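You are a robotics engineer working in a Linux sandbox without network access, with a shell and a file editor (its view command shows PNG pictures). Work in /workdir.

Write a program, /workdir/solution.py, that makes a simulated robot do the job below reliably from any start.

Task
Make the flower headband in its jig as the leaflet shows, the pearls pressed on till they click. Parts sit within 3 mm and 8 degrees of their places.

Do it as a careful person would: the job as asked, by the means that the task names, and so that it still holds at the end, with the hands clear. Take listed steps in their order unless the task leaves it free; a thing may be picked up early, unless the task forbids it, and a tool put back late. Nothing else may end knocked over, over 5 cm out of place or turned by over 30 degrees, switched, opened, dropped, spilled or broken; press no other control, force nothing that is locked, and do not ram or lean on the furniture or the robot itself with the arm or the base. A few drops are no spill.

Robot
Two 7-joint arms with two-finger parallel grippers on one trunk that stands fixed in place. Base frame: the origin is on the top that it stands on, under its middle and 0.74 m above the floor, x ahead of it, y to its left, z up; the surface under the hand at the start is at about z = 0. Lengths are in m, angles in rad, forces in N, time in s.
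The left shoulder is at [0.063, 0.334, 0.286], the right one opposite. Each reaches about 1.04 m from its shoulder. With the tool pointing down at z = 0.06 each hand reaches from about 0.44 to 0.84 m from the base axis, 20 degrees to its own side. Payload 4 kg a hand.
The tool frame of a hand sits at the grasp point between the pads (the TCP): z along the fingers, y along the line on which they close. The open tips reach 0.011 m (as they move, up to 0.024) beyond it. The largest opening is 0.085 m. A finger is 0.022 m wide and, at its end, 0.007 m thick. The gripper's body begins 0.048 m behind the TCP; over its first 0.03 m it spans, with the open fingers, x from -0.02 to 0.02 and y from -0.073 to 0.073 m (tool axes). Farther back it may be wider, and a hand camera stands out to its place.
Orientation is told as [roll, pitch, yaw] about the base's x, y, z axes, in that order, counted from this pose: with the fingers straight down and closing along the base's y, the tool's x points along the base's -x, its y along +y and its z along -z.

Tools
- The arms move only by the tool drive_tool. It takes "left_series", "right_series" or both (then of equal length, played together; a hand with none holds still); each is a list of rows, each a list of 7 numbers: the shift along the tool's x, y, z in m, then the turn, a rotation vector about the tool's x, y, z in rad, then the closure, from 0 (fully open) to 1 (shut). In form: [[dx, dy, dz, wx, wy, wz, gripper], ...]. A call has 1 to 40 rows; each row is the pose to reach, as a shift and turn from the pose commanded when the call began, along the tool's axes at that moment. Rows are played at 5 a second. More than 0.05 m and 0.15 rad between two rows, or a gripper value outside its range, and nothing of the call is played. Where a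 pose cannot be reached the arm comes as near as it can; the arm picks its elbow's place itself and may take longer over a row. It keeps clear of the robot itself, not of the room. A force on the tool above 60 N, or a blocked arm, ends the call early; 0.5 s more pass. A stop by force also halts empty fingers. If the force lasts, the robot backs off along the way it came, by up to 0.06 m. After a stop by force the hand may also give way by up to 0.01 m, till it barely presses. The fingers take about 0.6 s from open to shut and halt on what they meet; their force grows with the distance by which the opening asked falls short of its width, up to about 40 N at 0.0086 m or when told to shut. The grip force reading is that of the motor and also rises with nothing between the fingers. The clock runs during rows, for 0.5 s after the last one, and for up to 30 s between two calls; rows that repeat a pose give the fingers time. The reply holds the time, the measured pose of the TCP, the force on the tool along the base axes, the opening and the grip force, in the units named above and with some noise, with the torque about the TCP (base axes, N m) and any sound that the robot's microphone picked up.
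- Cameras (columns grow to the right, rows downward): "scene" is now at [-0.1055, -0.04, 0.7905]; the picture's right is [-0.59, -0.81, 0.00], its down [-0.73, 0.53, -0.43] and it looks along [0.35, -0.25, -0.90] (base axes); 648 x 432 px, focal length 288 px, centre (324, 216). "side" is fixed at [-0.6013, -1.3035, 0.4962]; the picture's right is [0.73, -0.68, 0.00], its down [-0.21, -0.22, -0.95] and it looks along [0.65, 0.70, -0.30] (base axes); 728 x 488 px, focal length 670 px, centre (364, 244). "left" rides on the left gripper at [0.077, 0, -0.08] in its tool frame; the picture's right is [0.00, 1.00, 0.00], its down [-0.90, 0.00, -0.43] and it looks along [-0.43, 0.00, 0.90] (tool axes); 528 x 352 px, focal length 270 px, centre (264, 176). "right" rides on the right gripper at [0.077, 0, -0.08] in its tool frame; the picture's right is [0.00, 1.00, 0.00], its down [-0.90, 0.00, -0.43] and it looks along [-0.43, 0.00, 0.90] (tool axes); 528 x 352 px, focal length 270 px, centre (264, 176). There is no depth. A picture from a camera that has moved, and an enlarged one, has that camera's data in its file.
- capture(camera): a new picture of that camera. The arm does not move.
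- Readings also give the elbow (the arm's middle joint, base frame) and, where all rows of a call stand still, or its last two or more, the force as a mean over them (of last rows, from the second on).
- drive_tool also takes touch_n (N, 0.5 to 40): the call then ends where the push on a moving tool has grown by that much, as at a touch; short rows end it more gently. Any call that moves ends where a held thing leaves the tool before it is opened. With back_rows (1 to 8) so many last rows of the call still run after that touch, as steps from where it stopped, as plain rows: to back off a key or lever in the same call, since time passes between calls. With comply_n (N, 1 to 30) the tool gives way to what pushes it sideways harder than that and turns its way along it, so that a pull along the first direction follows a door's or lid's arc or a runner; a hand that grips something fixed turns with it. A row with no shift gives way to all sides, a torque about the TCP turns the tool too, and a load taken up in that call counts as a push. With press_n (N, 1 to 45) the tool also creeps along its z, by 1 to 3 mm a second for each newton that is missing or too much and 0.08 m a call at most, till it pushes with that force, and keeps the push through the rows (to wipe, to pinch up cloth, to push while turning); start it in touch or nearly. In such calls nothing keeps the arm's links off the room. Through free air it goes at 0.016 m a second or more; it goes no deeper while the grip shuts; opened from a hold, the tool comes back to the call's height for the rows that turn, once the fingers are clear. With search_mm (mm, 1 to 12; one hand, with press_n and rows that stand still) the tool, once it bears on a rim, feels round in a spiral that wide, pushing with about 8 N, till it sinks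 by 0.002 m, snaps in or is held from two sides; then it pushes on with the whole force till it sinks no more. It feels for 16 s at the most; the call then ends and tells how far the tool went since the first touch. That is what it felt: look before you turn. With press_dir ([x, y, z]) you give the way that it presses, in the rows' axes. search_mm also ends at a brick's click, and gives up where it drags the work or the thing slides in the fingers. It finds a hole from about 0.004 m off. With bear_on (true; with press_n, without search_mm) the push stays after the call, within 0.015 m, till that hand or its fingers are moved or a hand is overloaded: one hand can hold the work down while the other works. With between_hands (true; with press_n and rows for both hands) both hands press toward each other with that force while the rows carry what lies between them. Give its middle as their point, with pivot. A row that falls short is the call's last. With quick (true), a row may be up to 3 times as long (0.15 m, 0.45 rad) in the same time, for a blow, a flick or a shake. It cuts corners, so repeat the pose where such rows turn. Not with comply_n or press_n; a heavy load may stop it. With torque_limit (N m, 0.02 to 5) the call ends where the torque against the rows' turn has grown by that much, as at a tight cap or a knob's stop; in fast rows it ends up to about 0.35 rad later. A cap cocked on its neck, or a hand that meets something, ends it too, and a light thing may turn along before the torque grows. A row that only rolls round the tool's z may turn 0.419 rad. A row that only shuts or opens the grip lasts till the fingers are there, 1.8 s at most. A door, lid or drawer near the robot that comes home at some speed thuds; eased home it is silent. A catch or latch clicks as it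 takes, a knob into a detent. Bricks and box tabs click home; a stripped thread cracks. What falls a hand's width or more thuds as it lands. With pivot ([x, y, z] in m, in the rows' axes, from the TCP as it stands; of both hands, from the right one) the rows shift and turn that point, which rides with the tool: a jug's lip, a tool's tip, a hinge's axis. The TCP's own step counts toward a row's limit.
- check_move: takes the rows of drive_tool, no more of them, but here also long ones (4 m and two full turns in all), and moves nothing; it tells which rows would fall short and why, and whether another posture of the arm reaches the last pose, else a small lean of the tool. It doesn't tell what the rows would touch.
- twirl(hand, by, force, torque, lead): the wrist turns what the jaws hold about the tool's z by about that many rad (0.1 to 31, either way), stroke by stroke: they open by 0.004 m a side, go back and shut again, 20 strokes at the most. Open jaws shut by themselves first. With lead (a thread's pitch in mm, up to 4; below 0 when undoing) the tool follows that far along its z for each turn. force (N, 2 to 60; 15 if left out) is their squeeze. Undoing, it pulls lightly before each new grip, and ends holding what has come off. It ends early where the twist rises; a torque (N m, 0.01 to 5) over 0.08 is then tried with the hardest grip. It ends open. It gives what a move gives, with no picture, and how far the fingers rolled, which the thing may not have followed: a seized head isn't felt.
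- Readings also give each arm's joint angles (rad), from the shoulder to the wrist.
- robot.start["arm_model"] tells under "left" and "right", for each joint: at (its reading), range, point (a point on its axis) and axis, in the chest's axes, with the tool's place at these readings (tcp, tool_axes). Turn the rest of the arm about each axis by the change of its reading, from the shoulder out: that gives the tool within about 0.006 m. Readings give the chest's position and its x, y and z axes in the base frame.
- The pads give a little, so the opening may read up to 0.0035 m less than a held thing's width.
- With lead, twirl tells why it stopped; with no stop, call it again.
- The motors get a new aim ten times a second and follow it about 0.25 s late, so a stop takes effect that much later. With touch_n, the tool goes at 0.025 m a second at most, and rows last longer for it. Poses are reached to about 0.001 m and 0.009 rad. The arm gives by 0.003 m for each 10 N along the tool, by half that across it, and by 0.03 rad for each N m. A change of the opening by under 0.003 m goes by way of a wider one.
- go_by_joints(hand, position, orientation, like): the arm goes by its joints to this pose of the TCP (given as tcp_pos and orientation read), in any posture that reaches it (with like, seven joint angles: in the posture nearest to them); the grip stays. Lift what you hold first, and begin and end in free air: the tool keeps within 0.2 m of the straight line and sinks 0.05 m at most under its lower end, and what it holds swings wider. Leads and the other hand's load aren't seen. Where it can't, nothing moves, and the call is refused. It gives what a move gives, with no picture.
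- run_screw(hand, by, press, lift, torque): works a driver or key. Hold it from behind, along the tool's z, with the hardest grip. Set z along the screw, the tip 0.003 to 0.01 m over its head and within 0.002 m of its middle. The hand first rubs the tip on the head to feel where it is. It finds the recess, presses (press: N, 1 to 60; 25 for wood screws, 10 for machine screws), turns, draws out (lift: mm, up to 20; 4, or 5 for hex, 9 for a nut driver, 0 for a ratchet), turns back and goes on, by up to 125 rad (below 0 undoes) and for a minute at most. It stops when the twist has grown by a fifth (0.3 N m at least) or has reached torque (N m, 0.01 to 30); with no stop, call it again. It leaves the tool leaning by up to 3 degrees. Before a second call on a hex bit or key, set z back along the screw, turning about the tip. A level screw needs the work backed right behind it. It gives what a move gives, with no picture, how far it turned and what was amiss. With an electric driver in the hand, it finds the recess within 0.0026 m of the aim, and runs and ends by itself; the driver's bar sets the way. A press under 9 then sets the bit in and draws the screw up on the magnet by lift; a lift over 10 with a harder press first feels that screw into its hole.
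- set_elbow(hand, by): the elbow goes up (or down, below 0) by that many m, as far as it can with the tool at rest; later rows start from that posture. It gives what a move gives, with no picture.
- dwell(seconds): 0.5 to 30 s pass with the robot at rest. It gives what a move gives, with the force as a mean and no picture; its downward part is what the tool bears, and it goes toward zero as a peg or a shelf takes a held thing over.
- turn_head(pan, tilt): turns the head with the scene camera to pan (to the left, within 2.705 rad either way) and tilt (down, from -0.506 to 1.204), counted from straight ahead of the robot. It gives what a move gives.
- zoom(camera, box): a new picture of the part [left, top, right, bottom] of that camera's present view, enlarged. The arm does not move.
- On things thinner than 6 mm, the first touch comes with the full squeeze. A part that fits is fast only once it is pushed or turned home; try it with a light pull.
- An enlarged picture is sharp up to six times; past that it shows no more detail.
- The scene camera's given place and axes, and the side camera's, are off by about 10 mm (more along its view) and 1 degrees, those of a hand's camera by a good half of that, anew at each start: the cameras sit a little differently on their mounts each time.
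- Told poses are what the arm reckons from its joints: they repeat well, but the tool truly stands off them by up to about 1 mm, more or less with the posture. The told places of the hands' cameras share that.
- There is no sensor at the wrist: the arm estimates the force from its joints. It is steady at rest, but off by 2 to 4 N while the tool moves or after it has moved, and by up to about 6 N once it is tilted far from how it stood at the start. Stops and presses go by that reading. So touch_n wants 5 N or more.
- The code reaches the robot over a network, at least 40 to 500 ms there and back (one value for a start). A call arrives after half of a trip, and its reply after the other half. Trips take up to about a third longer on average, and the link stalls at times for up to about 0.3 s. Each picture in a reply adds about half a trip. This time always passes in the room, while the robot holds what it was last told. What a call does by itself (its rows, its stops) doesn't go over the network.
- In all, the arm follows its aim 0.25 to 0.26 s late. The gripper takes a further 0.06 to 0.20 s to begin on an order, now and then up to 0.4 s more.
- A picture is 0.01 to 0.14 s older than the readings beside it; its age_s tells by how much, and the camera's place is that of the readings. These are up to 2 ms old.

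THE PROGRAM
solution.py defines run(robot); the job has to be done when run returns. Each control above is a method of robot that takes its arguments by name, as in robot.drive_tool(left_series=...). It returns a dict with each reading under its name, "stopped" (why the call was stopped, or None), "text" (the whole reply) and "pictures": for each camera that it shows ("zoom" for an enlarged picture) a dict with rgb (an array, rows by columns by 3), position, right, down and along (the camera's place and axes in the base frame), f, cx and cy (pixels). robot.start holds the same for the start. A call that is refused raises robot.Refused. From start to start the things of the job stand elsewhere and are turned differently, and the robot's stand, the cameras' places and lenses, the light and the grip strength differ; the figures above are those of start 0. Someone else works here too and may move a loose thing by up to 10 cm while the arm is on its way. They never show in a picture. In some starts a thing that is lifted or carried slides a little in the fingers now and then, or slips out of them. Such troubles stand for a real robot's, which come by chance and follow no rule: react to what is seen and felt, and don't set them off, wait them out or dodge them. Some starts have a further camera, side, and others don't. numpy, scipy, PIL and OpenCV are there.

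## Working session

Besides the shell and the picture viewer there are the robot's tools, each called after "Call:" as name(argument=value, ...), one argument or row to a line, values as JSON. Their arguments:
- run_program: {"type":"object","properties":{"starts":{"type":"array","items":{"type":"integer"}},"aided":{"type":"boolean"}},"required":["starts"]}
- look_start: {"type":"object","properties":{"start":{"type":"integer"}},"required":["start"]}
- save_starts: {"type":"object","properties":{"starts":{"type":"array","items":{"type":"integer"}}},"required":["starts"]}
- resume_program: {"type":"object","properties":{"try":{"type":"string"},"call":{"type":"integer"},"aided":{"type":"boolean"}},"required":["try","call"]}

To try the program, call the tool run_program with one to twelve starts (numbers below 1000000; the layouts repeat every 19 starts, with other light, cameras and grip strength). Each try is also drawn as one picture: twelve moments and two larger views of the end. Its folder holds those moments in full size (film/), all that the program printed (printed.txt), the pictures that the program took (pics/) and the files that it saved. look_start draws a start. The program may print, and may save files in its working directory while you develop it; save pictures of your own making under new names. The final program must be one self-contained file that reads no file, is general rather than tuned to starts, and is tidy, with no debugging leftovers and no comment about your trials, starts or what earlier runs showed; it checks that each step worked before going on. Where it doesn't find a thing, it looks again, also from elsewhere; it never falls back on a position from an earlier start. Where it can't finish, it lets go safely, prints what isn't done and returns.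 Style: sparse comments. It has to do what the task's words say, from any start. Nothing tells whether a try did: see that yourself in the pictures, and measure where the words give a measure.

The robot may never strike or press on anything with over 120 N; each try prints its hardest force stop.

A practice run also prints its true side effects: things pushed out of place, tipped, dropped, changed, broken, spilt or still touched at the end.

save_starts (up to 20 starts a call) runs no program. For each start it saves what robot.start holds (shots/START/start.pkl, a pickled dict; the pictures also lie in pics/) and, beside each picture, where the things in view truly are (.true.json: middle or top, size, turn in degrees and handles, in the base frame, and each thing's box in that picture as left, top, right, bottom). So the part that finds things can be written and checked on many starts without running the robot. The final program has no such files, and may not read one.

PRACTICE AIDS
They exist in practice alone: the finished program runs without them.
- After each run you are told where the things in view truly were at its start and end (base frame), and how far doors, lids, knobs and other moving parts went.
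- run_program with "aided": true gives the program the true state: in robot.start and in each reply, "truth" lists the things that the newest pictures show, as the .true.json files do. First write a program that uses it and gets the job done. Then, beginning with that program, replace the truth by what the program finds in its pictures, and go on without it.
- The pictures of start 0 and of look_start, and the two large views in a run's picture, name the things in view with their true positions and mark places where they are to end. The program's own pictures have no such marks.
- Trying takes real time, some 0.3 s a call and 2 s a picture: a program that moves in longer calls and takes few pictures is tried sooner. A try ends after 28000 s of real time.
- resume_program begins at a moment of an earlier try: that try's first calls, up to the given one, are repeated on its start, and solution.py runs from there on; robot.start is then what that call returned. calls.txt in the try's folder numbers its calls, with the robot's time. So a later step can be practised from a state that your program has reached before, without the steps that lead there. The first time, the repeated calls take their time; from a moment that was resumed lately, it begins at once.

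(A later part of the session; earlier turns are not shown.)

```bash
cd /workdir && cat src/e_plan.py
```

```text
# ---------------------------------------------------------------- planning

Grip = namedtuple('Grip', 'hold width gape dip cost')
Choice = namedtuple('Choice', 'arm grip goal')
LEANS = deg([0, 6, -6, 12, -12, 18, -18, 24, -24])
HOVER, CARRY_Z, PARK_Z = 0.06, 0.068, 0.40
LEAST_CLEARANCE = 0.008


def foot_of(kind):
    return {'band': 0.0, 'pearl': PEARL_FOOT}.get(kind, RING_H / 2)


def radius_of(kind):
    return RINGS[kind].tip if kind in RINGS else {'band': POST_RING + PAD_R, 'pearl': PEARL_R}[kind]


def hand_spheres(opening, band_hold=None):
    spheres = [(0.08, 0, -0.092, 0.022), (0, 0, -0.11, 0.05), (0, 0, -0.19, 0.05), (0, 0, -0.29, 0.065)]
    for side in (1, -1):
        spheres += [(0, side * (opening / 2 + 0.005), 0.008, 0.015), (0, side * (0.034 + opening / 5), -0.045, 0.024)]
    if band_hold is not None:
        arc = ARC_R * heading(np.linspace(-ARC_END, ARC_END, 13))
        spheres += [(*apply(inv(band_hold), p), 0.003) for p in arc]
        spheres += [(*apply(inv(band_hold), post_foot(post)), PAD_R) for post in POSTS]
    return np.array(spheres)


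def grips_for(kind, room_below, square=0.0):
    """Ways to hold a part, each with the tool's pose in the part's frame and the fingertips' dip below its foot."""
    if kind == 'band':
        centre, deepest = BAND_H / 2, -0.0015
        spots = [((ARC_R - 0.0005) * heading(a), a + pi / 2 + flip, 0.005, 0.019, 0.25 if abs(a) < 0.5 else 0)
                 for a in deg([-92, -81, -70, -22, 22, 70, 81, 92]) for flip in (0, pi)]
        spots += [(post_foot(post), POSTS[post][0] + flip, 2 * PAD_R, 0.042, 1.5) for post in POSTS for flip in (0, pi)]
    elif kind == 'pearl':
        centre, deepest = 0.0, -0.001
        spots = [(np.zeros(3), a, 2 * PEARL_R, 2 * PEARL_R + 0.012, 0) for a in deg(np.arange(0, 360, 15))]
    else:
        centre, deepest = 0.0, min(0.0055, room_below - 0.0012)
        across = RINGS[kind].across
        spots = [(np.zeros(3), square + a, across, across + 0.012, 0) for a in deg(np.arange(0, 360, 36))]
    grips = []
    for (point, yaw, width, gape, cost), lean in itertools.product(spots, LEANS):
        slant = abs(np.sin(lean))
        # A thin grip moves toward the fingertips' lower corner when the tool leans.
        aside = 0.005 * np.sign(lean) if kind != 'band' and deepest < 0 else 0.0
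        corner = (FINGER_HALF - abs(aside)) * slant
        dip = min(deepest, 0.002 + corner)
        depth = (centre + foot_of(kind) + dip - corner) / np.cos(lean)
        hold = nudged(pointing(point + UP * centre, yaw, lean), np.array([aside, 0, depth - tip_reach(width), 0, 0, 0]))
        grips.append(Grip(hold, width, gape, dip, cost + (8 * slant if deepest < 0.002 else 0) * slant))
    return grips


def finger_room(poses, gape, tip_z, discs):
    """The least distance from the fingertips to the discs (centre of the top, radius) that reach their height."""
    least = np.full(len(poses), 1.0)
    tips = poses @ [0, 0, tip_reach(gape), 1]
    yaw = yaw_of(poses @ DOWN)
    for centre, radius in discs:
        if centre[2] > tip_z - 0.0005:
            out = centre - tips[:, :3]
            along, across = (abs(np.sum(out * heading(yaw + a), 1)) for a in (0, pi / 2))
            gap = np.hypot(np.maximum(along - FINGER_HALF, 0), np.maximum(abs(across - gape / 2 - 0.005) - 0.005, 0))
            least = np.minimum(least, gap - radius)
    return least


class Room:
    """What the hands must keep clear of: the head's mast, the arms' feet, the leaflet and the wall."""

    def __init__(self, arms):
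        self.columns = [(0, 0, 0.055, 0.07), (0, 0, 0.035, 1.0)] + [(*arm.shoulder[:2], 0.06, 0.36) for arm in arms]
        self.jig = self.leaflet = None
        self.pan = 0.0

    def clearance(self, poses, spheres):
        points = np.einsum('nij,sj->nsi', poses[:, :3, :3], spheres[:, :3]) + poses[:, None, :3, 3]
        plates = [(*(d * heading(self.pan))[:2], 0.04, 0.13) for d in (0.035, -0.055)]
        gaps = [np.maximum(norm(points[..., :2] - (x, y)) - radius, points[..., 2] - top)
                for x, y, radius, top in self.columns + plates]
        if self.jig is not None:
            gaps.append(WALL_BEHIND_JIG - apply(inv(self.jig), points)[..., 0])
            x, y, z = np.moveaxis(apply(inv(self.leaflet), points), -1, 0)
            before = (z * LEAFLET_LEAN - x * LEAFLET_H) / np.hypot(LEAFLET_LEAN, LEAFLET_H)
            gaps.append(np.max([before, abs(y) - LEAFLET_W / 2, z - LEAFLET_H], 0) - 0.005)
        return np.min(np.min(gaps, 0) - spheres[:, 3], 1)

    def strain(self, arm, poses, spheres):
        """How awkward each pose is for the arm; infinite where it won't do."""
        span = norm((poses @ WRIST)[:, :3] - arm.shoulder)
        twist, clear = abs(arm.twist(poses)), self.clearance(poses, spheres)
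        cost = (ramp(span, 0.285, NEAREST) + ramp(span, 0.66, FARTHEST) + ramp(twist, 1.8, MOST_TWIST)
                + 3 * ramp(clear, 0.035, LEAST_CLEARANCE) + 4 * tilt_of(poses @ DOWN))
        fine = (span > NEAREST) & (span < FARTHEST) & (twist < MOST_TWIST) & (clear > LEAST_CLEARANCE)
        return np.where(fine & (abs(arm.bearing(poses)) < 2.6), cost, np.inf)

    def routes(self, arm, start, end, spheres, twist=None):
        """Clear ways between two poses in free air, swinging round the arm's foot; the best first."""
        ends = np.array([start, end])
        twists, bearings = arm.twist(ends), arm.bearing(ends)
        twists[0] = twists[0] if twist is None else twist
        radii, heights = norm((ends @ WRIST)[:, :2] - arm.shoulder[:2]), ends[:, 2, 3]
        leans = [rotvec_of(frame(yaw=-yaw_of(T @ DOWN)) @ T @ DOWN) for T in ends]
        t = np.linspace(0, 1, 200)
        bearing = np.interp(t, [0, 1], bearings)
        yaw = bearing + np.interp(t, [0, 1], twists) + pi
        rotations = (Rotation.from_rotvec(yaw[:, None] * UP)
                     * Rotation.from_rotvec(leans[0] + t[:, None] * (leans[1] - leans[0])))
        poses = np.tile(np.eye(4), (len(t), 1, 1))
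        poses[:, :3, :3] = rotations.as_matrix() @ DOWN[:3, :3]
        to_wrist = poses[:, :3, :3] @ WRIST[:3]
        share = np.clip(0.1 / (abs(bearings[1] - bearings[0]) * radii.mean() + 1e-6), 0.25, 0.5)
        middle = np.sin(pi / 2 * ramp(np.minimum(t, 1 - t), 0, share))
        climb = ramp(t, 0, 2 * share) if heights[1] > heights[0] else ramp(t, 1 - 2 * share, 1)
        least = min(0.015, self.clearance(ends, spheres).min() - 0.003)
        found = []
        for arch, bulge in itertools.product((0, 0.06, 0.15, 0.28), (0, -0.04, 0.04, -0.1, 0.1, -0.2, -0.35)):
            z = heights[0] + (heights[1] - heights[0]) * climb + arch * middle
            above = z + to_wrist[:, 2] - arm.shoulder[2]
            inner, outer = (np.sqrt(np.maximum(span ** 2 - above ** 2, 0.2 ** 2)) for span in (NEAREST, FARTHEST))
            radius = np.interp(t, [0, 1], radii) + bulge * middle
            radius += (np.clip(radius, inner, outer) - radius) * ramp(np.minimum(t, 1 - t), 0, 0.1)
            poses[:, :3, 3] = arm.shoulder + radius[:, None] * heading(bearing) - to_wrist
            poses[:, 2, 3] = z
            clear = self.clearance(poses[::3], spheres).min()
            if clear > least:
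                strides = np.maximum(norm(np.diff(poses[:, :3, 3], axis=0)) / 0.04,
                                     (rotations[:-1].inv() * rotations[1:]).magnitude() / 0.115)
                way = np.r_[0, np.cumsum(strides)]
                picks = np.searchsorted(way, np.linspace(0, way[-1], int(way[-1]) + 2)[1:] - 1e-9)
                length = norm(np.diff(poses[:, :3, 3], axis=0)).sum()
                found.append((length + 2 * arch + 10 * max(0.035 - clear, 0), list(poses[picks[:-1]]) + [end]))
        return [poses for _, poses in sorted(found, key=lambda item: item[0])]

    def viewpoints(self, arm, target, distance, sight=(0, -0.3), twist=None):
        """Poses from which the arm's camera sees the target in the given direction of its picture; the best first."""
        ray = np.array([*sight, 1.0])
        offset = apply(arm.mount, distance * ray / norm(ray))
        poses = np.array([pointing(np.zeros(3), yaw, lean) for yaw in deg(np.arange(0, 360, 15)) for lean in LEANS])
        poses[:, :3, 3] = target - poses[:, :3, :3] @ offset
        wanted = arm.present_twist() if twist is None else twist
        cost = self.strain(arm, poses, hand_spheres(arm.opening)) + (0.3 if twist is None else 2) * abs(arm.twist(poses) - wanted)
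        return [(cost[i], poses[i]) for i in np.argsort(cost) if np.isfinite(cost[i])]

    def choices(self, arms, kind, pose, grips, goals, discs, busy):
        """Arm, grip and goal for moving a part; the least awkward first."""
        found = []
        goals = np.array(goals)
        for arm, grip in itertools.product(arms, grips):
            pick, puts = (pose @ grip.hold)[None], goals @ grip.hold
            spheres = hand_spheres(grip.gape)
            cost = max(self.strain(arm, np.vstack([pick, [shifted(pick[0], UP * HOVER)]]), spheres))
            if np.isinf(cost):
                continue
            cost = cost + np.maximum(self.strain(arm, puts, spheres),
                                     self.strain(arm, np.array([shifted(T, UP * HOVER) for T in puts]), spheres))
            cost += 6 * ramp(finger_room(pick, grip.gape, pose[2, 3] - foot_of(kind) - grip.dip, discs), 0.003, -0.001)
            cost += 6 * ramp(finger_room(puts, grip.width + 0.008, goals[0, 2, 3] - foot_of(kind), discs), 0.003, -0.001)
            cost += grip.cost + 0.15 * abs(arm.twist(puts) - arm.twist(pick))
            cost += 0.1 * abs(arm.twist(pick) - arm.present_twist()) if arm is busy else 1.2
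            found += [(c, Choice(arm, grip, goal)) for c, goal in zip(cost, goals) if np.isfinite(c)]
        return sorted(found, key=lambda item: item[0])
```

```bash
cd /workdir && cat src/f_job.py; cat dev/tail.py dev/build.sh
```

```text
# ---------------------------------------------------------------- the job

SIGHTS = [(0.27, (0, -0.2)), (0.21, (0.4, -0.28)), (0.28, (-0.4, -0.05)),
          (0.19, (0, -0.22)), (0.27, (0.35, 0)), (0.21, (-0.4, -0.28))]
GOOD_SHARE = {'band': 0.4}


def level(pose):
    return frame(pose[:3, 3], yaw=yaw_of(pose))


def is_good(kind, fit):
    return fit.share > GOOD_SHARE.get(kind, 0.6)


class Job:
    def __init__(self, robot):
        self.robot = robot
        self.arms = [Arm(robot, side) for side in ('left', 'right')]
        self.room = Room(self.arms)
        self.room.pan = robot.start['head pan, tilt'][0]
        self.busy = None
        self.scene = robot.start['pictures']['scene']
        self.scene_grey, self.scene_fix = grey_of(self.scene['rgb']), np.zeros(6)
        self.todo = [('band', None)] + STEPS
        self.leads = {kind: [] for kind, _ in self.todo}
        self.band = self.square = None
        self.stacks = {post: [] for post in POSTS}

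    def make(self):
        self.find_jig()
        for arm in self.arms:
            self.park(arm)
        whole, tiles = self.scene_view(), list(self.scene_tiles())
        seen = self.find_jig(whole)
        for arm in sorted(self.arms, key=lambda arm: -norm(arm.shoulder - seen[:3, 3])):
            self.calibrate(arm)
        if not self.able_arms():
            raise Trouble('neither hand got a good look at the jig')
        correction = self.room.jig @ inv(seen)
        self.scene_fix = step_to(whole.told, correction @ whole.told)
        for view, centre in tiles:
            view.pose = nudged(view.told, self.scene_fix)
            self.note(view, centre, 0.25)
        while self.todo:
            self.do_step(*self.todo[0])
            self.todo.pop(0)

    def able_arms(self):
        return [arm for arm in self.arms if arm.jig is not None]

    # ---- getting about

    def travel(self, arm, pose, spheres=None):
        if self.busy not in (None, arm):
            self.park(self.busy)
        self.busy = arm
        spheres = hand_spheres(max(arm.opening, arm.width)) if spheres is None else spheres
        for route in self.room.routes(arm, arm.aim, pose, spheres, arm.present_twist())[:5]:
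            if arm.can_follow(route):
                if not arm.drive(route + [pose]):
                    raise Trouble(f'the {arm.side} hand was stopped on its way')
                return True
        return False

    def park(self, arm):
        self.busy = None
        if arm.aim[2, 3] < 0.1:
            arm.rise(HOVER)
        twist = np.clip(arm.present_twist(), -1.2, 1.2)
        for bearing in arm.outward * deg([110, 80, 50, 20, -10, -25, -40]):
            pose = pointing([*(arm.shoulder + 0.29 * heading(bearing))[:2], PARK_Z], bearing + twist + pi)
            if self.room.clearance(pose[None], hand_spheres(FULL_OPENING))[0] > 0.03 and self.travel(arm, pose):
                break
        self.busy = None

    def go_see(self, arm, target, distance, **wishes):
        return any(self.travel(arm, pose) for _, pose in self.room.viewpoints(arm, target, distance, **wishes)[:8])

    # ---- the jig and the cameras

    def scene_view(self, centre=None):
        if centre is not None:
            self.room.pan = float(np.arctan2(centre[1], centre[0]))
            self.robot.turn_head(pan=self.room.pan, tilt=float(min(np.arctan2(0.79, norm(centre[:2]) + 0.1), 1.2)))
        self.scene = self.robot.capture(camera='scene')['pictures']['scene']
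        return View(self.scene, self.scene_grey, self.scene_fix)

    def scene_tiles(self):
        for y in (-0.3, 0, 0.3):
            centre = apply(self.room.jig, [-0.02, y, 0])
            view = View(self.scene, self.scene_grey, self.scene_fix)
            if not view.inside(view.project(centre), 70):
                view = self.scene_view(centre)
            picture = self.robot.zoom(camera='scene', box=zoom_box(self.scene, view.pose, centre, 0.24))['pictures']['zoom']
            yield View(picture, self.scene_grey, self.scene_fix), centre

    def jig_views(self, first):
        yield first or View(self.scene, self.scene_grey)
        for arm in self.arms:
            bearing = arm.bearing(arm.aim)
            self.travel(arm, pointing([*(arm.shoulder + 0.29 * heading(bearing))[:2], PARK_Z], bearing + pi))
            self.busy = None
        for y in (0, -0.4, 0.4):
            yield self.scene_view(np.array([0.3, y, 0]))
        for arm in self.arms:
            yield arm.look()

    def find_jig(self, first=None):
        for view in self.jig_views(first):
            for _, jig in spot_jig(view, (0.3, 0), 0.8):
                score, leaflet = spot_leaflet(view, jig)
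                if score > 0.5:
                    self.room.jig, self.room.leaflet = jig, leaflet
                    return jig
        raise Trouble('the jig and its leaflet were not found')

    def calibrate(self, arm):
        """Finds where the arm's camera really sits, from views of the jig's white line all round."""
        jig, views = self.room.jig, []
        if norm((jig[:3, 3] - arm.shoulder)[:2]) > 0.8:
            return
        for twist, (distance, sight) in zip(np.sign(arm.present_twist()) * np.linspace(2.1, -2.1, 6), SIGHTS):
            if not self.go_see(arm, jig[:3, 3], distance, sight=sight, twist=twist):
                continue
            if not views:
                view = arm.look()
                found = [pose for _, pose in spot_jig(view, jig[:3, 3], 0.16) if abs(yaw_of(inv(jig) @ pose)) < 0.3]
                if not found:
                    continue
                jig = found[0]
            views.append(arm.look(jig[:3, 3], 0.11))
            fit = refine('arc', views, jig, [0.02, 0.02, 0, 0, 0, 0], 0.012, fix=arm.fix)
            jig, arm.fix = fit.pose, fit.fix
        if len(views) < 3:
            return
        yaw = yaw_of(refine('plate', views, jig, [0.002, 0.002, 0, 0, 0, 0.1], 0.008, least=0.004).pose)
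        fit = refine('arc', views, frame(jig[:3, 3], yaw=yaw), [0.02, 0.02, 0, 0, 0, 0], 0.002, fix=arm.fix)
        if fit.share > 0.5:
            arm.jig, arm.fix = fit.pose, fit.fix
            self.room.leaflet = fit.pose @ inv(self.room.jig) @ self.room.leaflet
            self.room.jig = fit.pose

    # ---- finding the parts

    def spot(self, kind, view, centre, half):
        leaflet = self.room.leaflet
        if kind == 'band':
            found = spot_band(view, centre, half, 0.004, leaflet)
        elif kind == 'pearl' and view.hand is None:
            found = spot_strip(view, centre, half, leaflet)
        elif kind == 'pearl':
            found = spot_pearls(view, centre, half, PEDESTAL, leaflet)
        else:
            found = spot_rings(view, kind, centre, half, PEDESTAL - 0.003, leaflet)
        made = [pose[:2, 3] for stack in self.stacks.values() for other, pose in stack if other == kind]
        return [(score, pose) for score, pose in found
                if np.all(abs(apply(inv(self.room.jig), pose[:3, 3])[:2] - (-0.04, 0)) < (0.3, 0.56))
                and all(norm(view.at_height(pose[:3, 3], 0.04)[:2] - p) > 0.015 for p in made)]

    def note(self, view, centre, half):
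        """Keeps what the view shows of the parts still wanted; a hand's view counts for more than the head's."""
        for kind in {kind for kind, _ in self.todo}:
            for score, pose in self.spot(kind, view, centre, half):
                if kind == 'pearl' and view.hand is not None and all(
                        norm(pose[:2, 3] - p[:2, 3]) > 0.03 for _, p in self.leads[kind]):
                    score -= 2
                self.add_lead(kind, score + (view.hand is not None), pose)

    def add_lead(self, kind, score, pose):
        same = [lead for lead in self.leads[kind] if norm(lead[1][:2, 3] - pose[:2, 3]) < 0.02]
        best = max([(score, pose)] + same, key=lambda lead: lead[0])
        self.leads[kind] = [lead for lead in self.leads[kind] if all(lead is not other for other in same)] + [best]
        self.leads[kind].sort(key=lambda lead: -lead[0])

    def overview(self, centre):
        for arm in sorted(self.able_arms(), key=lambda arm: abs(norm((centre - arm.shoulder)[:2]) - 0.42)):
            arm.opening = FULL_OPENING
            if self.go_see(arm, centre, 0.3, sight=(0, -0.15)):
                self.note(arm.look(), centre, 0.22)
                return

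    def wider_looks(self):
        if self.busy is not None:
            self.park(self.busy)
        self.scene_view()
        for view, centre in self.scene_tiles():
            self.note(view, centre, 0.25)
        yield
        for y, x in itertools.product((0, -0.2, 0.2, -0.4, 0.4), (-0.12, 0.08)):
            self.overview(apply(self.room.jig, [x, y, 0]))
            yield

    def locate(self, kind, post):
        """Follows the leads, and looks ever more widely, till a hand's camera has measured such a part."""
        tried = 0
        for _ in itertools.chain([None], self.wider_looks()):
            while self.leads[kind] and tried < 12:
                tried += 1
                found = self.inspect(kind, post, self.leads[kind].pop(0)[1])
                if found:
                    return found
        raise Trouble(f'no {kind} part was found')

    def inspect(self, kind, post, rough):
        options = self.room.choices(self.able_arms(), kind, rough, self.grips(kind, rough), self.goals(kind, post), [], self.busy)
        arms = [choice.arm for _, choice in options[:1]] + self.able_arms()
        for arm in dict.fromkeys(arms):
            arm.opening = FULL_OPENING
            if self.go_see(arm, rough[:3, 3], 0.3 if kind == 'band' else 0.21, sight=(0, -0.25)):
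                break
        else:
            return None
        whole = arm.look()
        self.note(whole, rough[:3, 3], 0.16)
        near = sorted(self.spot(kind, whole, rough[:3, 3], 0.2 if kind == 'band' else 0.14),
                      key=lambda item: norm(item[1][:2, 3] - rough[:2, 3]))
        for _, pose in near[:4]:
            view = arm.look(pose[:3, 3], radius_of(kind) + 0.012)
            spread = [0.01, 0.01, 0.015, 0, 0, 0.1 * (kind != 'pearl')]
            fit = refine(kind, [view], pose, spread, 0.005 if kind == 'band' else 0.003)
            if is_good(kind, fit):
                self.leads[kind] = [lead for lead in self.leads[kind] if norm(lead[1][:2, 3] - pose[:2, 3]) > 0.02]
                return arm, view, fit.pose
        return None

    # ---- what goes where

    def on_pedestal(self, kind, pose):
        return abs(pose[2, 3] - foot_of(kind) - PEDESTAL) < 0.004 and norm((pose - self.room.jig)[:2, 3]) > 0.12

    def grips(self, kind, pose):
        square = 0.0
        if kind in RINGS and self.square is not None:
            # Rings are held in line with the way they lay on their board.
            turns = np.arange(RINGS[kind].petals) * 2 * pi / RINGS[kind].petals
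            square = turns[np.argmin(abs(wrap(yaw_of(pose) + turns - self.square, pi / 5)))]
        return grips_for(kind, PEDESTAL - BOARD_TOP if self.on_pedestal(kind, pose) else 0, square)

    def goals(self, kind, post):
        if kind == 'band':
            return [self.room.jig]
        count = RINGS[kind].petals if kind in RINGS else 24
        seat = post_foot(post) + UP * (BAND_H + RING_H * len(self.stacks[post]) + foot_of(kind))
        return [self.band @ frame(seat, yaw=PETAL_YAW + 2 * pi * i / count) for i in range(count)]

    def discs(self):
        return [(pose[:3, 3] + UP * foot_of(kind), radius_of(kind)) for stack in self.stacks.values() for kind, pose in stack]

    def plan(self, kind, post, pose):
        options = self.room.choices(self.able_arms(), kind, pose, self.grips(kind, pose), self.goals(kind, post),
                                    self.discs(), self.busy)
        tried = []
        for _, (arm, grip, goal) in options:
            pick, put = pose @ grip.hold, goal @ grip.hold
            if sum(other is arm for other, _, _ in tried) >= 15 or any(
                    other is arm and norm(step_to(a, pick)) + norm(step_to(b, put)) < 0.3 for other, a, b in tried):
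                continue
            tried.append((arm, pick, put))
            if self.busy not in (None, arm):
                self.park(self.busy)
            spheres = hand_spheres(grip.gape)
            there = self.room.routes(arm, arm.aim, shifted(pick, UP * HOVER), spheres, arm.present_twist())
            high, over = self.carrying(kind, pose) @ grip.hold, self.carrying(kind, goal) @ grip.hold
            back = self.room.routes(arm, high, over, hand_spheres(grip.width, grip.hold if kind == 'band' else None))
            if there and back and arm.can_follow(there[0] + [pick, pick, high] + back[0] + [put, put]):
                return Choice(arm, grip, goal)
        raise Trouble(f'no hand can take the {kind} part to its place')

    def carrying(self, kind, pose):
        return frame([*pose[:2, 3], CARRY_Z + foot_of(kind) - 0.02 * (kind == 'band')], pose[:3, :3])

    # ---- one step

    def do_step(self, kind, post):
        for attempt in range(7):
            arm, view, pose = self.locate(kind, post)
            if self.square is None and kind in RINGS:
                self.square = yaw_of(pose)
            choice = self.plan(kind, post, pose)
            try:
                held = self.pick(kind, choice, pose, [view] if choice.arm is arm else [])
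                self.put(kind, post, choice, held)
                return
            except Trouble as trouble:
                print(f'{kind}: {trouble}; trying again')
                self.recover(kind, choice, pose)
        raise Trouble(f'the {kind} part would not go on')

    def recover(self, kind, choice, pose):
        arm = choice.arm
        if arm.opening < choice.grip.width:
            pose = level(arm.pose @ inv(choice.grip.hold))
            arm.set_opening(choice.grip.gape)
        if arm.aim[2, 3] < 0.1:
            arm.rise(HOVER)
        self.add_lead(kind, 9, frame([*pose[:2, 3], min(pose[2, 3], PEDESTAL)], pose[:3, :3]))

    def pick(self, kind, choice, pose, views):
        """Grips and lifts the part; returns its pose in the tool's frame."""
        arm, grip, _ = choice
        arm.opening = grip.gape
        if not self.travel(arm, shifted(pose @ grip.hold, UP * HOVER)):
            raise Trouble('no way to it')
        views = views + [arm.look(pose[:3, 3], radius_of(kind) + 0.008)]
        turnable = 0.1 * (kind != 'pearl')
        if not is_good(kind, refine(kind, views[-1:], pose, [0.004, 0.004, 0.002, 0, 0, turnable], shaded=True)):
            raise Trouble('it no longer lies where it did')
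        pose = refine(kind, views, pose, [0.004, 0.004, 0.004, 0, 0, turnable]).pose
        for support in (0, BOARD_TOP, PEDESTAL):
            if abs(pose[2, 3] - foot_of(kind) - support) < 0.003:
                rest = frame([*pose[:2, 3], support + foot_of(kind)], pose[:3, :3])
                pose = refine(kind, views[-1:], rest, [0.004, 0.004, 0, 0, 0, turnable]).pose
        pick = pose @ grip.hold
        if not (arm.go(shifted(pick, UP * 0.02), 0.02) and arm.go(pick, 0.004, touch_n=8)):
            raise Trouble('the fingers met something')
        off = step_to(arm.pose, pick)
        held = frame([off[0], 0, off[2]]) @ inv(grip.hold)
        arm.set_opening(grip.width - 0.009)
        if abs(arm.width - grip.width) > 0.0035:
            raise Trouble('the fingers did not get it')
        arm.rise(0.008, 0.004)
        arm.go(self.carrying(kind, pose) @ grip.hold, 0.015)
        return self.in_hand(kind, choice, held)

    def in_hand(self, kind, choice, held, view=None):
        """Checks that the part is still held, and measures how it has slid."""
        arm, grip, _ = choice
        if arm.width < grip.width - 0.0035:
            raise Trouble('it slipped out')
        view = view or arm.look((arm.pose @ held)[:3, 3], radius_of(kind) + 0.012)
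        tool = view.hand[0]
        between = nudged(tool, np.array([0, 0, tip_reach(grip.width) - 0.005, 0, 0, 0]))
        turnable = 0.1 * (kind != 'pearl')
        fit = refine(kind, [view], tool @ held, [0.003, 0.001, 0, 0, 0, turnable], 0.004, about=between, shaded=True)
        if kind == 'band' or not is_good(kind, fit) or norm(step_to(tool @ held, fit.pose)[:3]) > 0.001:
            fit = refine(kind, [view], tool @ held, [0.003, 0.001, 0.003, 0, turnable, turnable], 0.006, about=between, shaded=True)
        return inv(tool) @ fit.pose if is_good(kind, fit) else held

    def put(self, kind, post, choice, held):
        arm, grip, goal = choice
        if kind == 'band':
            goal = arm.jig
        over = self.carrying(kind, goal) @ inv(held)
        if kind != 'band':
            over = shifted(over, 0.022 * heading(yaw_of(over @ DOWN)))
        spheres = hand_spheres(grip.width, inv(held) if kind == 'band' else None)
        if not (self.travel(arm, over, spheres) or self.travel(arm, self.carrying(kind, goal) @ inv(held), spheres)):
            raise Trouble('no way to its place')
        if kind == 'band':
            self.seat_band(choice, held)
        else:
            self.thread(kind, post, choice, held)

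    def let_go(self, arm, grip):
        arm.set_opening(grip.width + 0.008)
        arm.rise(HOVER)

    def seat_band(self, choice, held):
        arm, grip, _ = choice
        arm.go(shifted(arm.jig, UP * 0.018) @ inv(held), 0.015)
        held = self.in_hand('band', choice, held)
        arm.go(shifted(arm.jig, UP * 0.013) @ inv(held))
        arm.go(shifted(arm.jig, UP * 0.0005) @ inv(held), 0.002, touch_n=7)
        self.let_go(arm, grip)
        arm.opening = FULL_OPENING
        self.go_see(arm, apply(arm.jig, [0.01, 0, 0]), 0.22, sight=(0, -0.25))
        fit = refine('band', [arm.look(apply(arm.jig, [0.01, 0, 0]), 0.09)], arm.jig, [0.005, 0.005, 0, 0, 0, 0.1], 0.004)
        off = step_to(arm.jig, fit.pose)
        if not is_good('band', fit) or norm(off[:3]) > 0.0018 or abs(off[5]) > 0.03:
            self.add_lead('band', 10, arm.jig)
            raise Trouble('it does not lie on the white line')
        self.band = fit.pose

    def find_post(self, post, view, hand_disc):
        """Where the post stands by this view, from the ring or the pad round it."""
        told = apply(self.band, post_foot(post))
        if self.stacks[post]:
            kind, pose = self.stacks[post][-1]
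            fit = refine(kind, [view], pose, [0.002, 0.002, 0, 0, 0, 0.1], covered=[hand_disc], shaded=True)
            seen = fit.pose[:3, 3]
        else:
            kind = 'band'
            fit = refine(kind, [view], self.band, [0.002, 0.002, 0, 0, 0, 0.005], 0.002, covered=self.discs() + [hand_disc])
            seen = apply(fit.pose, post_foot(post))
        return seen[:2] if is_good(kind, fit) and norm(seen[:2] - told[:2]) < 0.003 else told[:2]

    def thread(self, kind, post, choice, held):
        arm, grip, goal = choice
        carried = (arm.pose @ held)[:3, 3]
        view = arm.look((goal[:3, 3] + carried) / 2, 0.042)
        held = self.in_hand(kind, choice, held, view)
        goal = frame([*self.find_post(post, view, (carried, radius_of(kind) + 0.002)), goal[2, 3]], goal[:3, :3])
        seat = goal @ inv(held)
        tip = JIG_TOP + POSTS[post][1] - (goal[2, 3] - foot_of(kind))
        arm.go(shifted(seat, UP * (tip + 0.012)), 0.02)
        arm.go(shifted(seat, UP * (tip + 0.003)), 0.005)
        arm.heard = ''
        low = 0.0015 if kind == 'pearl' else grip.dip + 0.0012
        arm.go(shifted(seat, UP * low), 0.0015, touch_n=6)
        if arm.pose[2, 3] - seat[2, 3] > max(tip - 0.0025, low + 0.0015):
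            print('searching')
            arm.drive([arm.aim] * 2, press_n=8, search_mm=4)
            if arm.pose[2, 3] - seat[2, 3] > max(tip - 0.0025, low + 0.0015):
                raise Trouble('it met the post')
            seat = frame([*arm.pose[:2, 3], seat[2, 3]], seat[:3, :3])
        if kind == 'pearl':
            if 'snap' not in arm.heard:
                arm.go(shifted(seat, UP * -0.005), 0.0015, touch_n=14)
            if 'snap' not in arm.heard:
                raise Trouble('no click')
            arm.go(seat)
        self.let_go(arm, grip)
        turnable = 0.1 * (kind != 'pearl')
        fit = refine(kind, [arm.look(goal[:3, 3], radius_of(kind) + 0.01)], goal,
                     [0.0004, 0.0004, 0.004, turnable, turnable, turnable], shaded=True)
        off = step_to(goal, fit.pose)
        if kind != 'pearl' and (not is_good(kind, fit) or norm(off[:3]) > 0.0028 or abs(off[5]) > deg(5) or norm(off[3:5]) > deg(7)):
            self.add_lead(kind, 10, goal)
            raise Trouble('it does not sit right on its post')
        self.stacks[post].append((kind, frame([*fit.pose[:2, 3], goal[2, 3]], yaw=yaw_of(fit.pose))))


def run(robot):
    job = Job(robot)
    try:
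        job.make()
    except (Trouble, robot.Refused) as trouble:
        print(f'Stopped: {trouble}. Not done:', ', '.join(f'{kind} ({post or "jig"})' for kind, post in job.todo))
    if job.busy is not None:
        job.park(job.busy)


# ======== development logging only
import pickle as _pk, time as _tm, traceback as _tb, sys as _sys, builtins as _bi
np.set_printoptions(precision=2, suppress=True, linewidth=220)
_LOG = []; _S = {'tag': '', 'truth': [], 't': 0, 'n': 0}; _OUT = open('log.txt', 'w', buffering=1)
def _p(*a): _bi.print(*a, file=_OUT)
def print(*a): _p('!!', *a); _bi.print(f"#{_S['n']}", *a)
_NAMES = {'band': 'headband', 'green': 'leaf ring', 'pink': 'large petal ring', 'white': 'small petal ring', 'yellow': 'small petal ring', 'blue': 'medium petal ring', 'purple': 'medium petal ring', 'pearl': 'snap pearl'}
def _near(kind, p):
    c = [t for t in _S['truth'] if t['name'] == _NAMES.get(kind)]
    if not c: return None, None
    t = min(c, key=lambda t: norm(np.array(t['centre']) - p)); q = np.array(t['centre'])
    if kind == 'band': q = q - 0.022 * heading(deg(t['yaw'] + 90)) - [0, 0, .019]
    return t, q
def _truth(kind, p):
    t, q = _near(kind, p)
    return f" | truth d={(p - q) * 1000} yaw={t['yaw']} tilt={t['tilt']}" if t else ''
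class _Spy:
    def __init__(s, r): s._r = r; s.start = r.start; s.Refused = r.Refused; s.n = 0
    def __getattr__(s, name):
        def call(**kw):
            try: r = getattr(s._r, name)(**kw)
            except s.Refused as e: _p(f'  refused {name}: {e}'); raise
            s.n += 1; _S['n'] = s.n
            _S['truth'] = r.get('truth', _S['truth']); _S['t'] = r.get('time_s', _S['t'])
            who = _sys._getframe(2).f_code.co_name
            if name == 'drive_tool':
                h = 'left' if 'left_series' in kw else 'right'; opts = {k: v for k, v in kw.items() if 'series' not in k}
                odd = [l for l in r['text'].split('\n') if ' out of reach' in l or 'heard' in l or 'short' in l or 'search' in l or 'felt' in l]
                _p(f"  #{s.n} t={r['time_s']} {h[0]} n={len(kw[h + '_series'])} p={np.array(r[h + '_tcp_pos']) * 1000} w={r[h + '_width'] * 1000:.1f} F={r[h + '_ft_force']} q={np.array(r[h + '_joint angles'])} el={np.array(r[h + '_elbow'])} {opts or ''} {r['stopped'] or ''} {odd or ''}")
                if 'search_mm' in kw: _p(r['text'])
            elif name == 'check_move':
                if 'every row is in' not in r['text']: _p(f"  #{s.n} check: {r['text'][:300]}")
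            elif name in ('zoom', 'capture'):
                p = r['pictures']['zoom' if name == 'zoom' else kw['camera']]
                _LOG.append((f"{_S['tag']} {who}", kw['camera'], {**p, 'rgb': cv2.imencode('.png', p['rgb'])[1]}, {'call': s.n, 'truth': _S['truth']})); _p(f"  #{s.n} pic {len(_LOG) - 1} {kw['camera']} {who}")
            else: _p(f"  #{s.n} {name} {kw} {r['stopped']}")
            return r
        return call
_refine = refine; _FITS = []
def refine(kind, views, pose, spread, *a, **k):
    before = [v.pose.copy() for v in views]
    f = _refine(kind, views, pose, spread, *a, **k); ab = k.get('about', pose); d = step_to(ab, f.pose @ inv(pose) @ ab)
    _FITS.append(dict(kind=kind, who=_sys._getframe(1).f_code.co_name, views=[(next((i for i, l in list(enumerate(_LOG))[::-1] if np.allclose(l[2]['position'], v.told[:3, 3]) and l[2]['f'] == v.f), None), b, v.hand) for v, b in zip(views, before)], pose=pose, spread=spread, a=a, k=k, out=tuple(f)))
    _p(f"    fit{len(_FITS) - 1} {_sys._getframe(1).f_code.co_name} {kind} x{len(views)} p={f.pose[:3, 3] * 1000} yaw={np.degrees(yaw_of(f.pose)):.1f} d={d[:3] * 1000} {np.degrees(d[3:])} share={f.share:.2f}/{f.count}", f.fix * 1000 if len(f.fix) else '', _truth(kind, f.pose[:3, 3]))
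    return f
def _wrap(cls, name, before=None, after=None):
    fn = getattr(cls, name)
    def w(self, *a, **k):
        if before: before(self, *a, **k)
        r = fn(self, *a, **k)
        if after: after(self, r, *a, **k)
        return r
    setattr(cls, name, w)
def _step(job, kind, post):
    _S['tag'] = kind; _p(f"== {kind} {post} t={_S['t']} call={job.robot.n} leads", [(round(float(s), 2), *(p[:2, 3] * 1000).round().astype(int).tolist()) for s, p in job.leads[kind]])
_wrap(Job, 'do_step', _step)
_wrap(Job, 'plan', after=lambda job, c, kind, post, pose: _p(f"  plan {c.arm.side} lean={np.degrees(tilt_of(c.grip.hold @ DOWN)):.0f} hold={c.grip.hold[:3, 3] * 1000} w={c.grip.width} twist={np.degrees(c.arm.twist(pose @ c.grip.hold)):.0f}->{np.degrees(c.arm.twist(c.goal @ c.grip.hold)):.0f}"))
_wrap(Arm, 'go', after=lambda arm, r, pose, *a, **k: _p(f"      err={(arm.pose[:3, 3] - pose[:3, 3]) * 1000} {np.degrees(step_to(pose, arm.pose)[3:])}"))
def _score(job):
    jig = job.room.jig; out = []; level = {p: 0 for p in POSTS}
    for kind, post in [('band', None)] + STEPS:
        goal = jig[:3, 3] if kind == 'band' else apply(jig, post_foot(post) + UP * (BAND_H + RING_H * level[post] + foot_of(kind)))
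        if post: level[post] += 1
        t, q = _near(kind, goal)
        if not t: out.append(f'{kind}:?'); continue
        dy = 0 if kind == 'pearl' else np.degrees(wrap(deg(t['yaw']) - yaw_of(jig) + pi / 2, 2 * pi / (RINGS[kind].petals if post else 1)))
        out.append(f"{kind[:3]} {norm((q - goal)[:2]) * 1000:.1f}/{(q - goal)[2] * 1000:.0f}/{dy:.0f}/{t['tilt']}")
    return '; '.join(out)
_run = run
def run(robot):
    t0 = _tm.time(); c0 = _tm.process_time(); jobs = []
    _wrap(Job, 'make', lambda job: jobs.append(job))
    spy = _Spy(robot)
    try:
        _run(spy)
        if 'truth' in robot.start:
            spy.capture(camera='scene'); print('SCORE', _score(jobs[0]))
    except BaseException:
        _p(_tb.format_exc()); raise
    finally:
        j = jobs[0]
        _pk.dump(dict(log=_LOG, fits=_FITS, grey={**{a.side: a.grey for a in j.arms}, 'scene': j.scene_grey}, fix={a.side: a.fix for a in j.arms}, jig=j.room.jig, leaflet=j.room.leaflet), open('log.pkl', 'wb'))
        print(f'END todo={len(j.todo)} real={_tm.time() - t0:.0f}s cpu={_tm.process_time() - c0:.0f}s')
cd /workdir; cat src/[a-y]_*.py > dev/sol.py
if [ "$1" = dev ]; then cat dev/sol.py dev/tail.py > solution.py; fi
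if [ "$1" = final ]; then cp dev/sol.py solution.py; fi
```

View /workdir/start0/pics/000_scene.png

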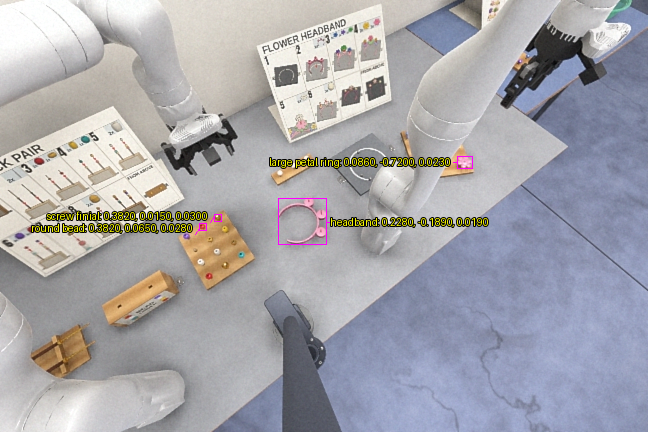

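```bash
cd /workdir && ls runs | tail -15; ls runs/013_start8; for s in 6 8 10; do echo "== $s"; cat runs/013_start$s/printed.txt; done; cat dev/dbg.py dev/lg.sh dev/mont.py
```

```text
011_start1
012_start1
012_start20
013_start0
013_start1
013_start10
013_start11
013_start2
013_start3
013_start4
013_start5
013_start6
013_start7
013_start8
013_start9
calls.txt
film
film.png
log.pkl
log.txt
pics
printed.txt
solution.py
== 6
#59 band: it no longer lies where it did; trying again
#85 band: it does not lie on the white line; trying again
#298 Stopped: no pink part was found. Not done: pink (middle), white (middle), pearl (right), pearl (left), pearl (middle)
#302 SCORE ban 0.3/-0/-1/0; blu 0.9/-0/-1/0; pur 1.6/-0/-1/0; gre 1.2/-0/-1/0; yel 0.9/-0/-1/0; yel 1.2/-0/1/0; pin 407.9/-12/5/0; whi 56.6/-6/16/0; pea 301.1/-18/0/0; pea 195.4/-18/0/0; pea 245.7/-24/0/0
#302 END todo=5 real=497s cpu=15s
== 8
#12 Stopped: row 11 steps farther than a row can; nothing moved. Not done: band (jig), blue (right), purple (left), green (middle), yellow (right), yellow (left), pink (middle), white (middle), pearl (right), pearl (left), pearl (middle)
#16 SCORE ban 262.9/-12/129/0; blu 179.3/-6/-29/0; pur 262.0/-6/-29/0; gre 292.0/-6/16/0; yel 166.6/-12/-29/0; yel 265.3/-12/-29/0; pin 365.4/-12/-29/0; whi 224.0/-18/16/0; pea 250.8/-18/0/0; pea 165.1/-18/0/0; pea 193.6/-24/0/0
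#16 END todo=11 real=38s cpu=1s
== 10
#21 Stopped: the jig and its leaflet were not found. Not done: band (jig), blue (right), purple (left), green (middle), yellow (right), yellow (left), pink (middle), white (middle), pearl (right), pearl (left), pearl (middle)
#22 SCORE ban 383.9/-12/-90/0; blu 165.1/-6/-36/0; pur 265.4/-6/-36/0; gre 307.2/-6/9/0; yel 189.0/-12/24/0; yel 295.8/-12/24/0; pin 356.4/-12/24/0; whi 244.8/-18/9/0; pea 143.7/-18/0/0; pea 70.8/-18/0/0; pea 86.6/-24/0/0
#22 END todo=11 real=41s cpu=2s
import cv2,numpy as np,pickle
import sol
from sol import *
from mont import mont
def overlay(v,kind,T,k=1.0,covered=()):
    im=np.clip(v.rgb*160,0,255).astype(np.uint8); im=cv2.resize(im,None,fx=k,fy=k,interpolation=cv2.INTER_CUBIC)
    sh=SHAPES[kind]; loc,_,_=sh.outline(apply(inv(T),v.eye)); P=apply(T,loc); ok=v.shows(P)&~hidden_by(P,v.eye,covered)
    for (x,y),o in zip((v.project(P)+.5)*k-.5,ok):
        if abs(x)<5000 and abs(y)<5000: cv2.circle(im,(int(x*16),int(y*16)),14,(0,0,255) if o else (255,160,0),-1,cv2.LINE_AA,4)
    return im
np.set_printoptions(precision=2,suppress=True,linewidth=200)
from mont import load
def views_of(L,n):
    F=L['fits'][n]; out=[]
    for i,pose,hand in F['views']:
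        tag,cam,p,x=L['log'][i]
        v=View(p,L['grey'][cam],L['fix'].get(cam,np.zeros(6))); v.hand=hand
        if 'fix' not in F['k']: v.pose=pose
        out.append(v)
    return out
def show(L,n,k=1.0):
    F=L['fits'][n]; v=views_of(L,n)[-1]; im=overlay(v,F['kind'],F['out'][0],k,F['k'].get('covered',()))
    cv2.putText(im,f"{n} {F['who']} {F['out'][1]:.2f}",(3,18),0,.6,(255,0,0),2); return im
if __name__=='__main__':
    import sys
    ims=[]; cols=3; k=1
    for a in sys.argv[1:]:
        if a[0]=='c': cols=int(a[1:]); continue
        if a[0]=='k': k=float(a[1:]); continue
        r,ns=a.split(':'); L=load(r)
        for n in ns.split(','):
            if n[0]=='p':
                im=L['log'][int(n[1:])][2]['rgb'].copy(); im=cv2.resize(im,(int(528*k),int(352*k))); cv2.putText(im,f"{n} {L['log'][int(n[1:])][0]}",(3,18),0,.6,(255,0,0),2); ims.append(im)
            else: ims.append(show(L,int(n),k))
    mont(ims,'dev/a.png',cols)
# usage: lg.sh run/start from to  (call numbers)
r=${1%/*}; s=${1#*/}
awk -v a=$2 -v b=$3 '/^  #[0-9]+/{n=substr($1,2)+0} n>=a&&n<=b' runs/$(printf %03d $r)_start$s/log.txt | sed -E 's/ q=\[[^]]*\] el=\[[^]]*\]//; s/ +/ /g; s/the force on the tool changed by as much as was asked; the commanded pose now lies on the line.*/TOUCH/; s/-0\. /0 /g' | cut -c1-${4:-210}
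import sys,pickle,cv2,numpy as np
def mont(ims,out,cols=3,size=None):
    size=size or ims[0].shape[1::-1]
    ims=[cv2.resize(np.ascontiguousarray(i),size,interpolation=cv2.INTER_AREA) for i in ims]
    while len(ims)%cols: ims.append(ims[0]*0)
    cv2.imwrite(out,np.vstack([np.hstack(ims[i:i+cols]) for i in range(0,len(ims),cols)])[:,:,::-1])
def load(run):
    import glob
    r,*st=str(run).split('/')
    d=glob.glob(f'runs/{int(r):03d}_start'+(st[0] if st else '*'))[0]
    L=pickle.load(open(d+'/log.pkl','rb'))
    for l in L['log']: l[2]['rgb']=cv2.imdecode(l[2]['rgb'],1)
    return L
if __name__=='__main__':
    L=load(sys.argv[1])['log']
    idx=eval(sys.argv[2]) if len(sys.argv)>2 else range(len(L))
    ims=[]
    for i in idx:
        im=L[i][2]['rgb'].copy(); cv2.putText(im,f'{i} {L[i][0]}',(3,18),0,.6,(255,0,0),2); ims.append(im)
    mont(ims,'dev/a.png',int(sys.argv[3]) if len(sys.argv)>3 else 3, eval(sys.argv[4]) if len(sys.argv)>4 else None)
```

```bash
cd /workdir && sh dev/build.sh; sh dev/lg.sh 13/8 0 16 260; echo; sh dev/lg.sh 13/10 0 22 200; tail -n 8 runs/013_start8/calls.txt | cut -c1-300; python3 dev/mont.py 13/10 "range(len(L))" 3
```

```text
 #2 t=5.5 l n=21 p=[233.2 429.3 391.7] w=85.1 F=[-0.6, -0.8, -1.0] 
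 #3 t=10.2 l n=20 p=[-39.6 602.5 400.3] w=85.1 F=[0.3, -0.7, -0.4] 
 #5 t=12.1 r n=5 p=[ -39.6 -601.4 400.6] w=85.1 F=[0.1, 0.2, 1.2] 
 #6 pic 0 scene make
 #7 pic 1 scene make
 #8 pic 2 scene make
 #9 pic 3 scene make
 #11 t=17.9 l n=16 p=[202.3 483.2 399.9] w=85.1 F=[0.7, -0.1, 0.3] 
 #12 t=22.0 l n=16 p=[292. 227.8 281.1] w=85.1 F=[0.7, -1.2, -1.0] 
 refused drive_tool: row 11 steps farther than a row can; nothing moved
!! Stopped: row 11 steps farther than a row can; nothing moved. Not done: band (jig), blue (right), purple (left), green (middle), yellow (right), yellow (left), pink (middle), white (middle), pearl (right), pearl (left), pearl (middle)
 #14 t=26.5 l n=17 p=[196.3 496.2 400. ] w=85.1 F=[0.8, -0.6, 0.0] 
 #15 t=30.4 l n=16 p=[-39.6 603.3 400.1] w=85.1 F=[1.2, -1.4, 0.0] 
 #16 pic 4 scene <module>
!! SCORE ban 262.9/-12/129/0; blu 179.3/-6/-29/0; pur 262.0/-6/-29/0; gre 292.0/-6/16/0; yel 166.6/-12/-29/0; yel 265.3/-12/-29/0; pin 365.4/-12/-29/0; whi 224.0/-18/16/0; pea 250.8/-18/0/0; pea 165.1/-18/0/0; pea 193.6/-24/0/0
!! END todo=11 real=38s cpu=1s

 #2 t=4.9 l n=19 p=[256.6 477.5 400. ] w=85.1 F=[1.1, 0.4, -1.1] 
 #3 t=9.1 l n=18 p=[-39.3 602.5 399.2] w=85.1 F=[1.4, -0.3, 0.9] 
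 #5 t=13.2 r n=16 p=[ -39.8 -602.8 399.8] w=85.1 F=[-1.2, -0.1, -1.7] 
 #6 pic 0 scene make
 #7 pic 1 scene make
 #8 pic 2 scene make
 #9 pic 3 scene make
 #11 t=17.3 l n=12 p=[-38.8 602.7 399.6] w=85.1 F=[0.1, 0.4, -0.2] 
 #13 t=20.4 r n=12 p=[ -39.7 -602.6 399.9] w=85.1 F=[0.3, -1.0, 0.1] 
 #14 turn_head {'pan': 0.0, 'tilt': 1.1020982556850178} None
 #15 pic 4 scene jig_views
 #16 turn_head {'pan': -0.9272952180016123, 'tilt': 0.9212469046592403} None
 #17 pic 5 scene jig_views
 #18 turn_head {'pan': 0.9272952180016123, 'tilt': 0.9212469046592403} None
 #19 pic 6 scene jig_views
 #20 pic 7 left jig_views
 #21 pic 8 right jig_views
!! Stopped: the jig and its leaflet were not found. Not done: band (jig), blue (right), purple (left), green (middle), yellow (right), yellow (left), pink (middle), white (middle), pearl (right), pear
 #22 pic 9 scene <module>
!! SCORE ban 383.9/-12/-90/0; blu 165.1/-6/-36/0; pur 265.4/-6/-36/0; gre 307.2/-6/9/0; yel 189.0/-12/24/0; yel 295.8/-12/24/0; pin 356.4/-12/24/0; whi 244.8/-18/9/0; pea 143.7/-18/0/0; pea 70.8/-18/0
!! END todo=11 real=41s cpu=2s
9 13.3 s zoom
10 14.0 s check_move
11 17.9 s drive_tool
12 22.0 s drive_tool
13 22.4 s check_move
14 26.5 s drive_tool
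15 30.4 s drive_tool
16 30.7 s capture
```

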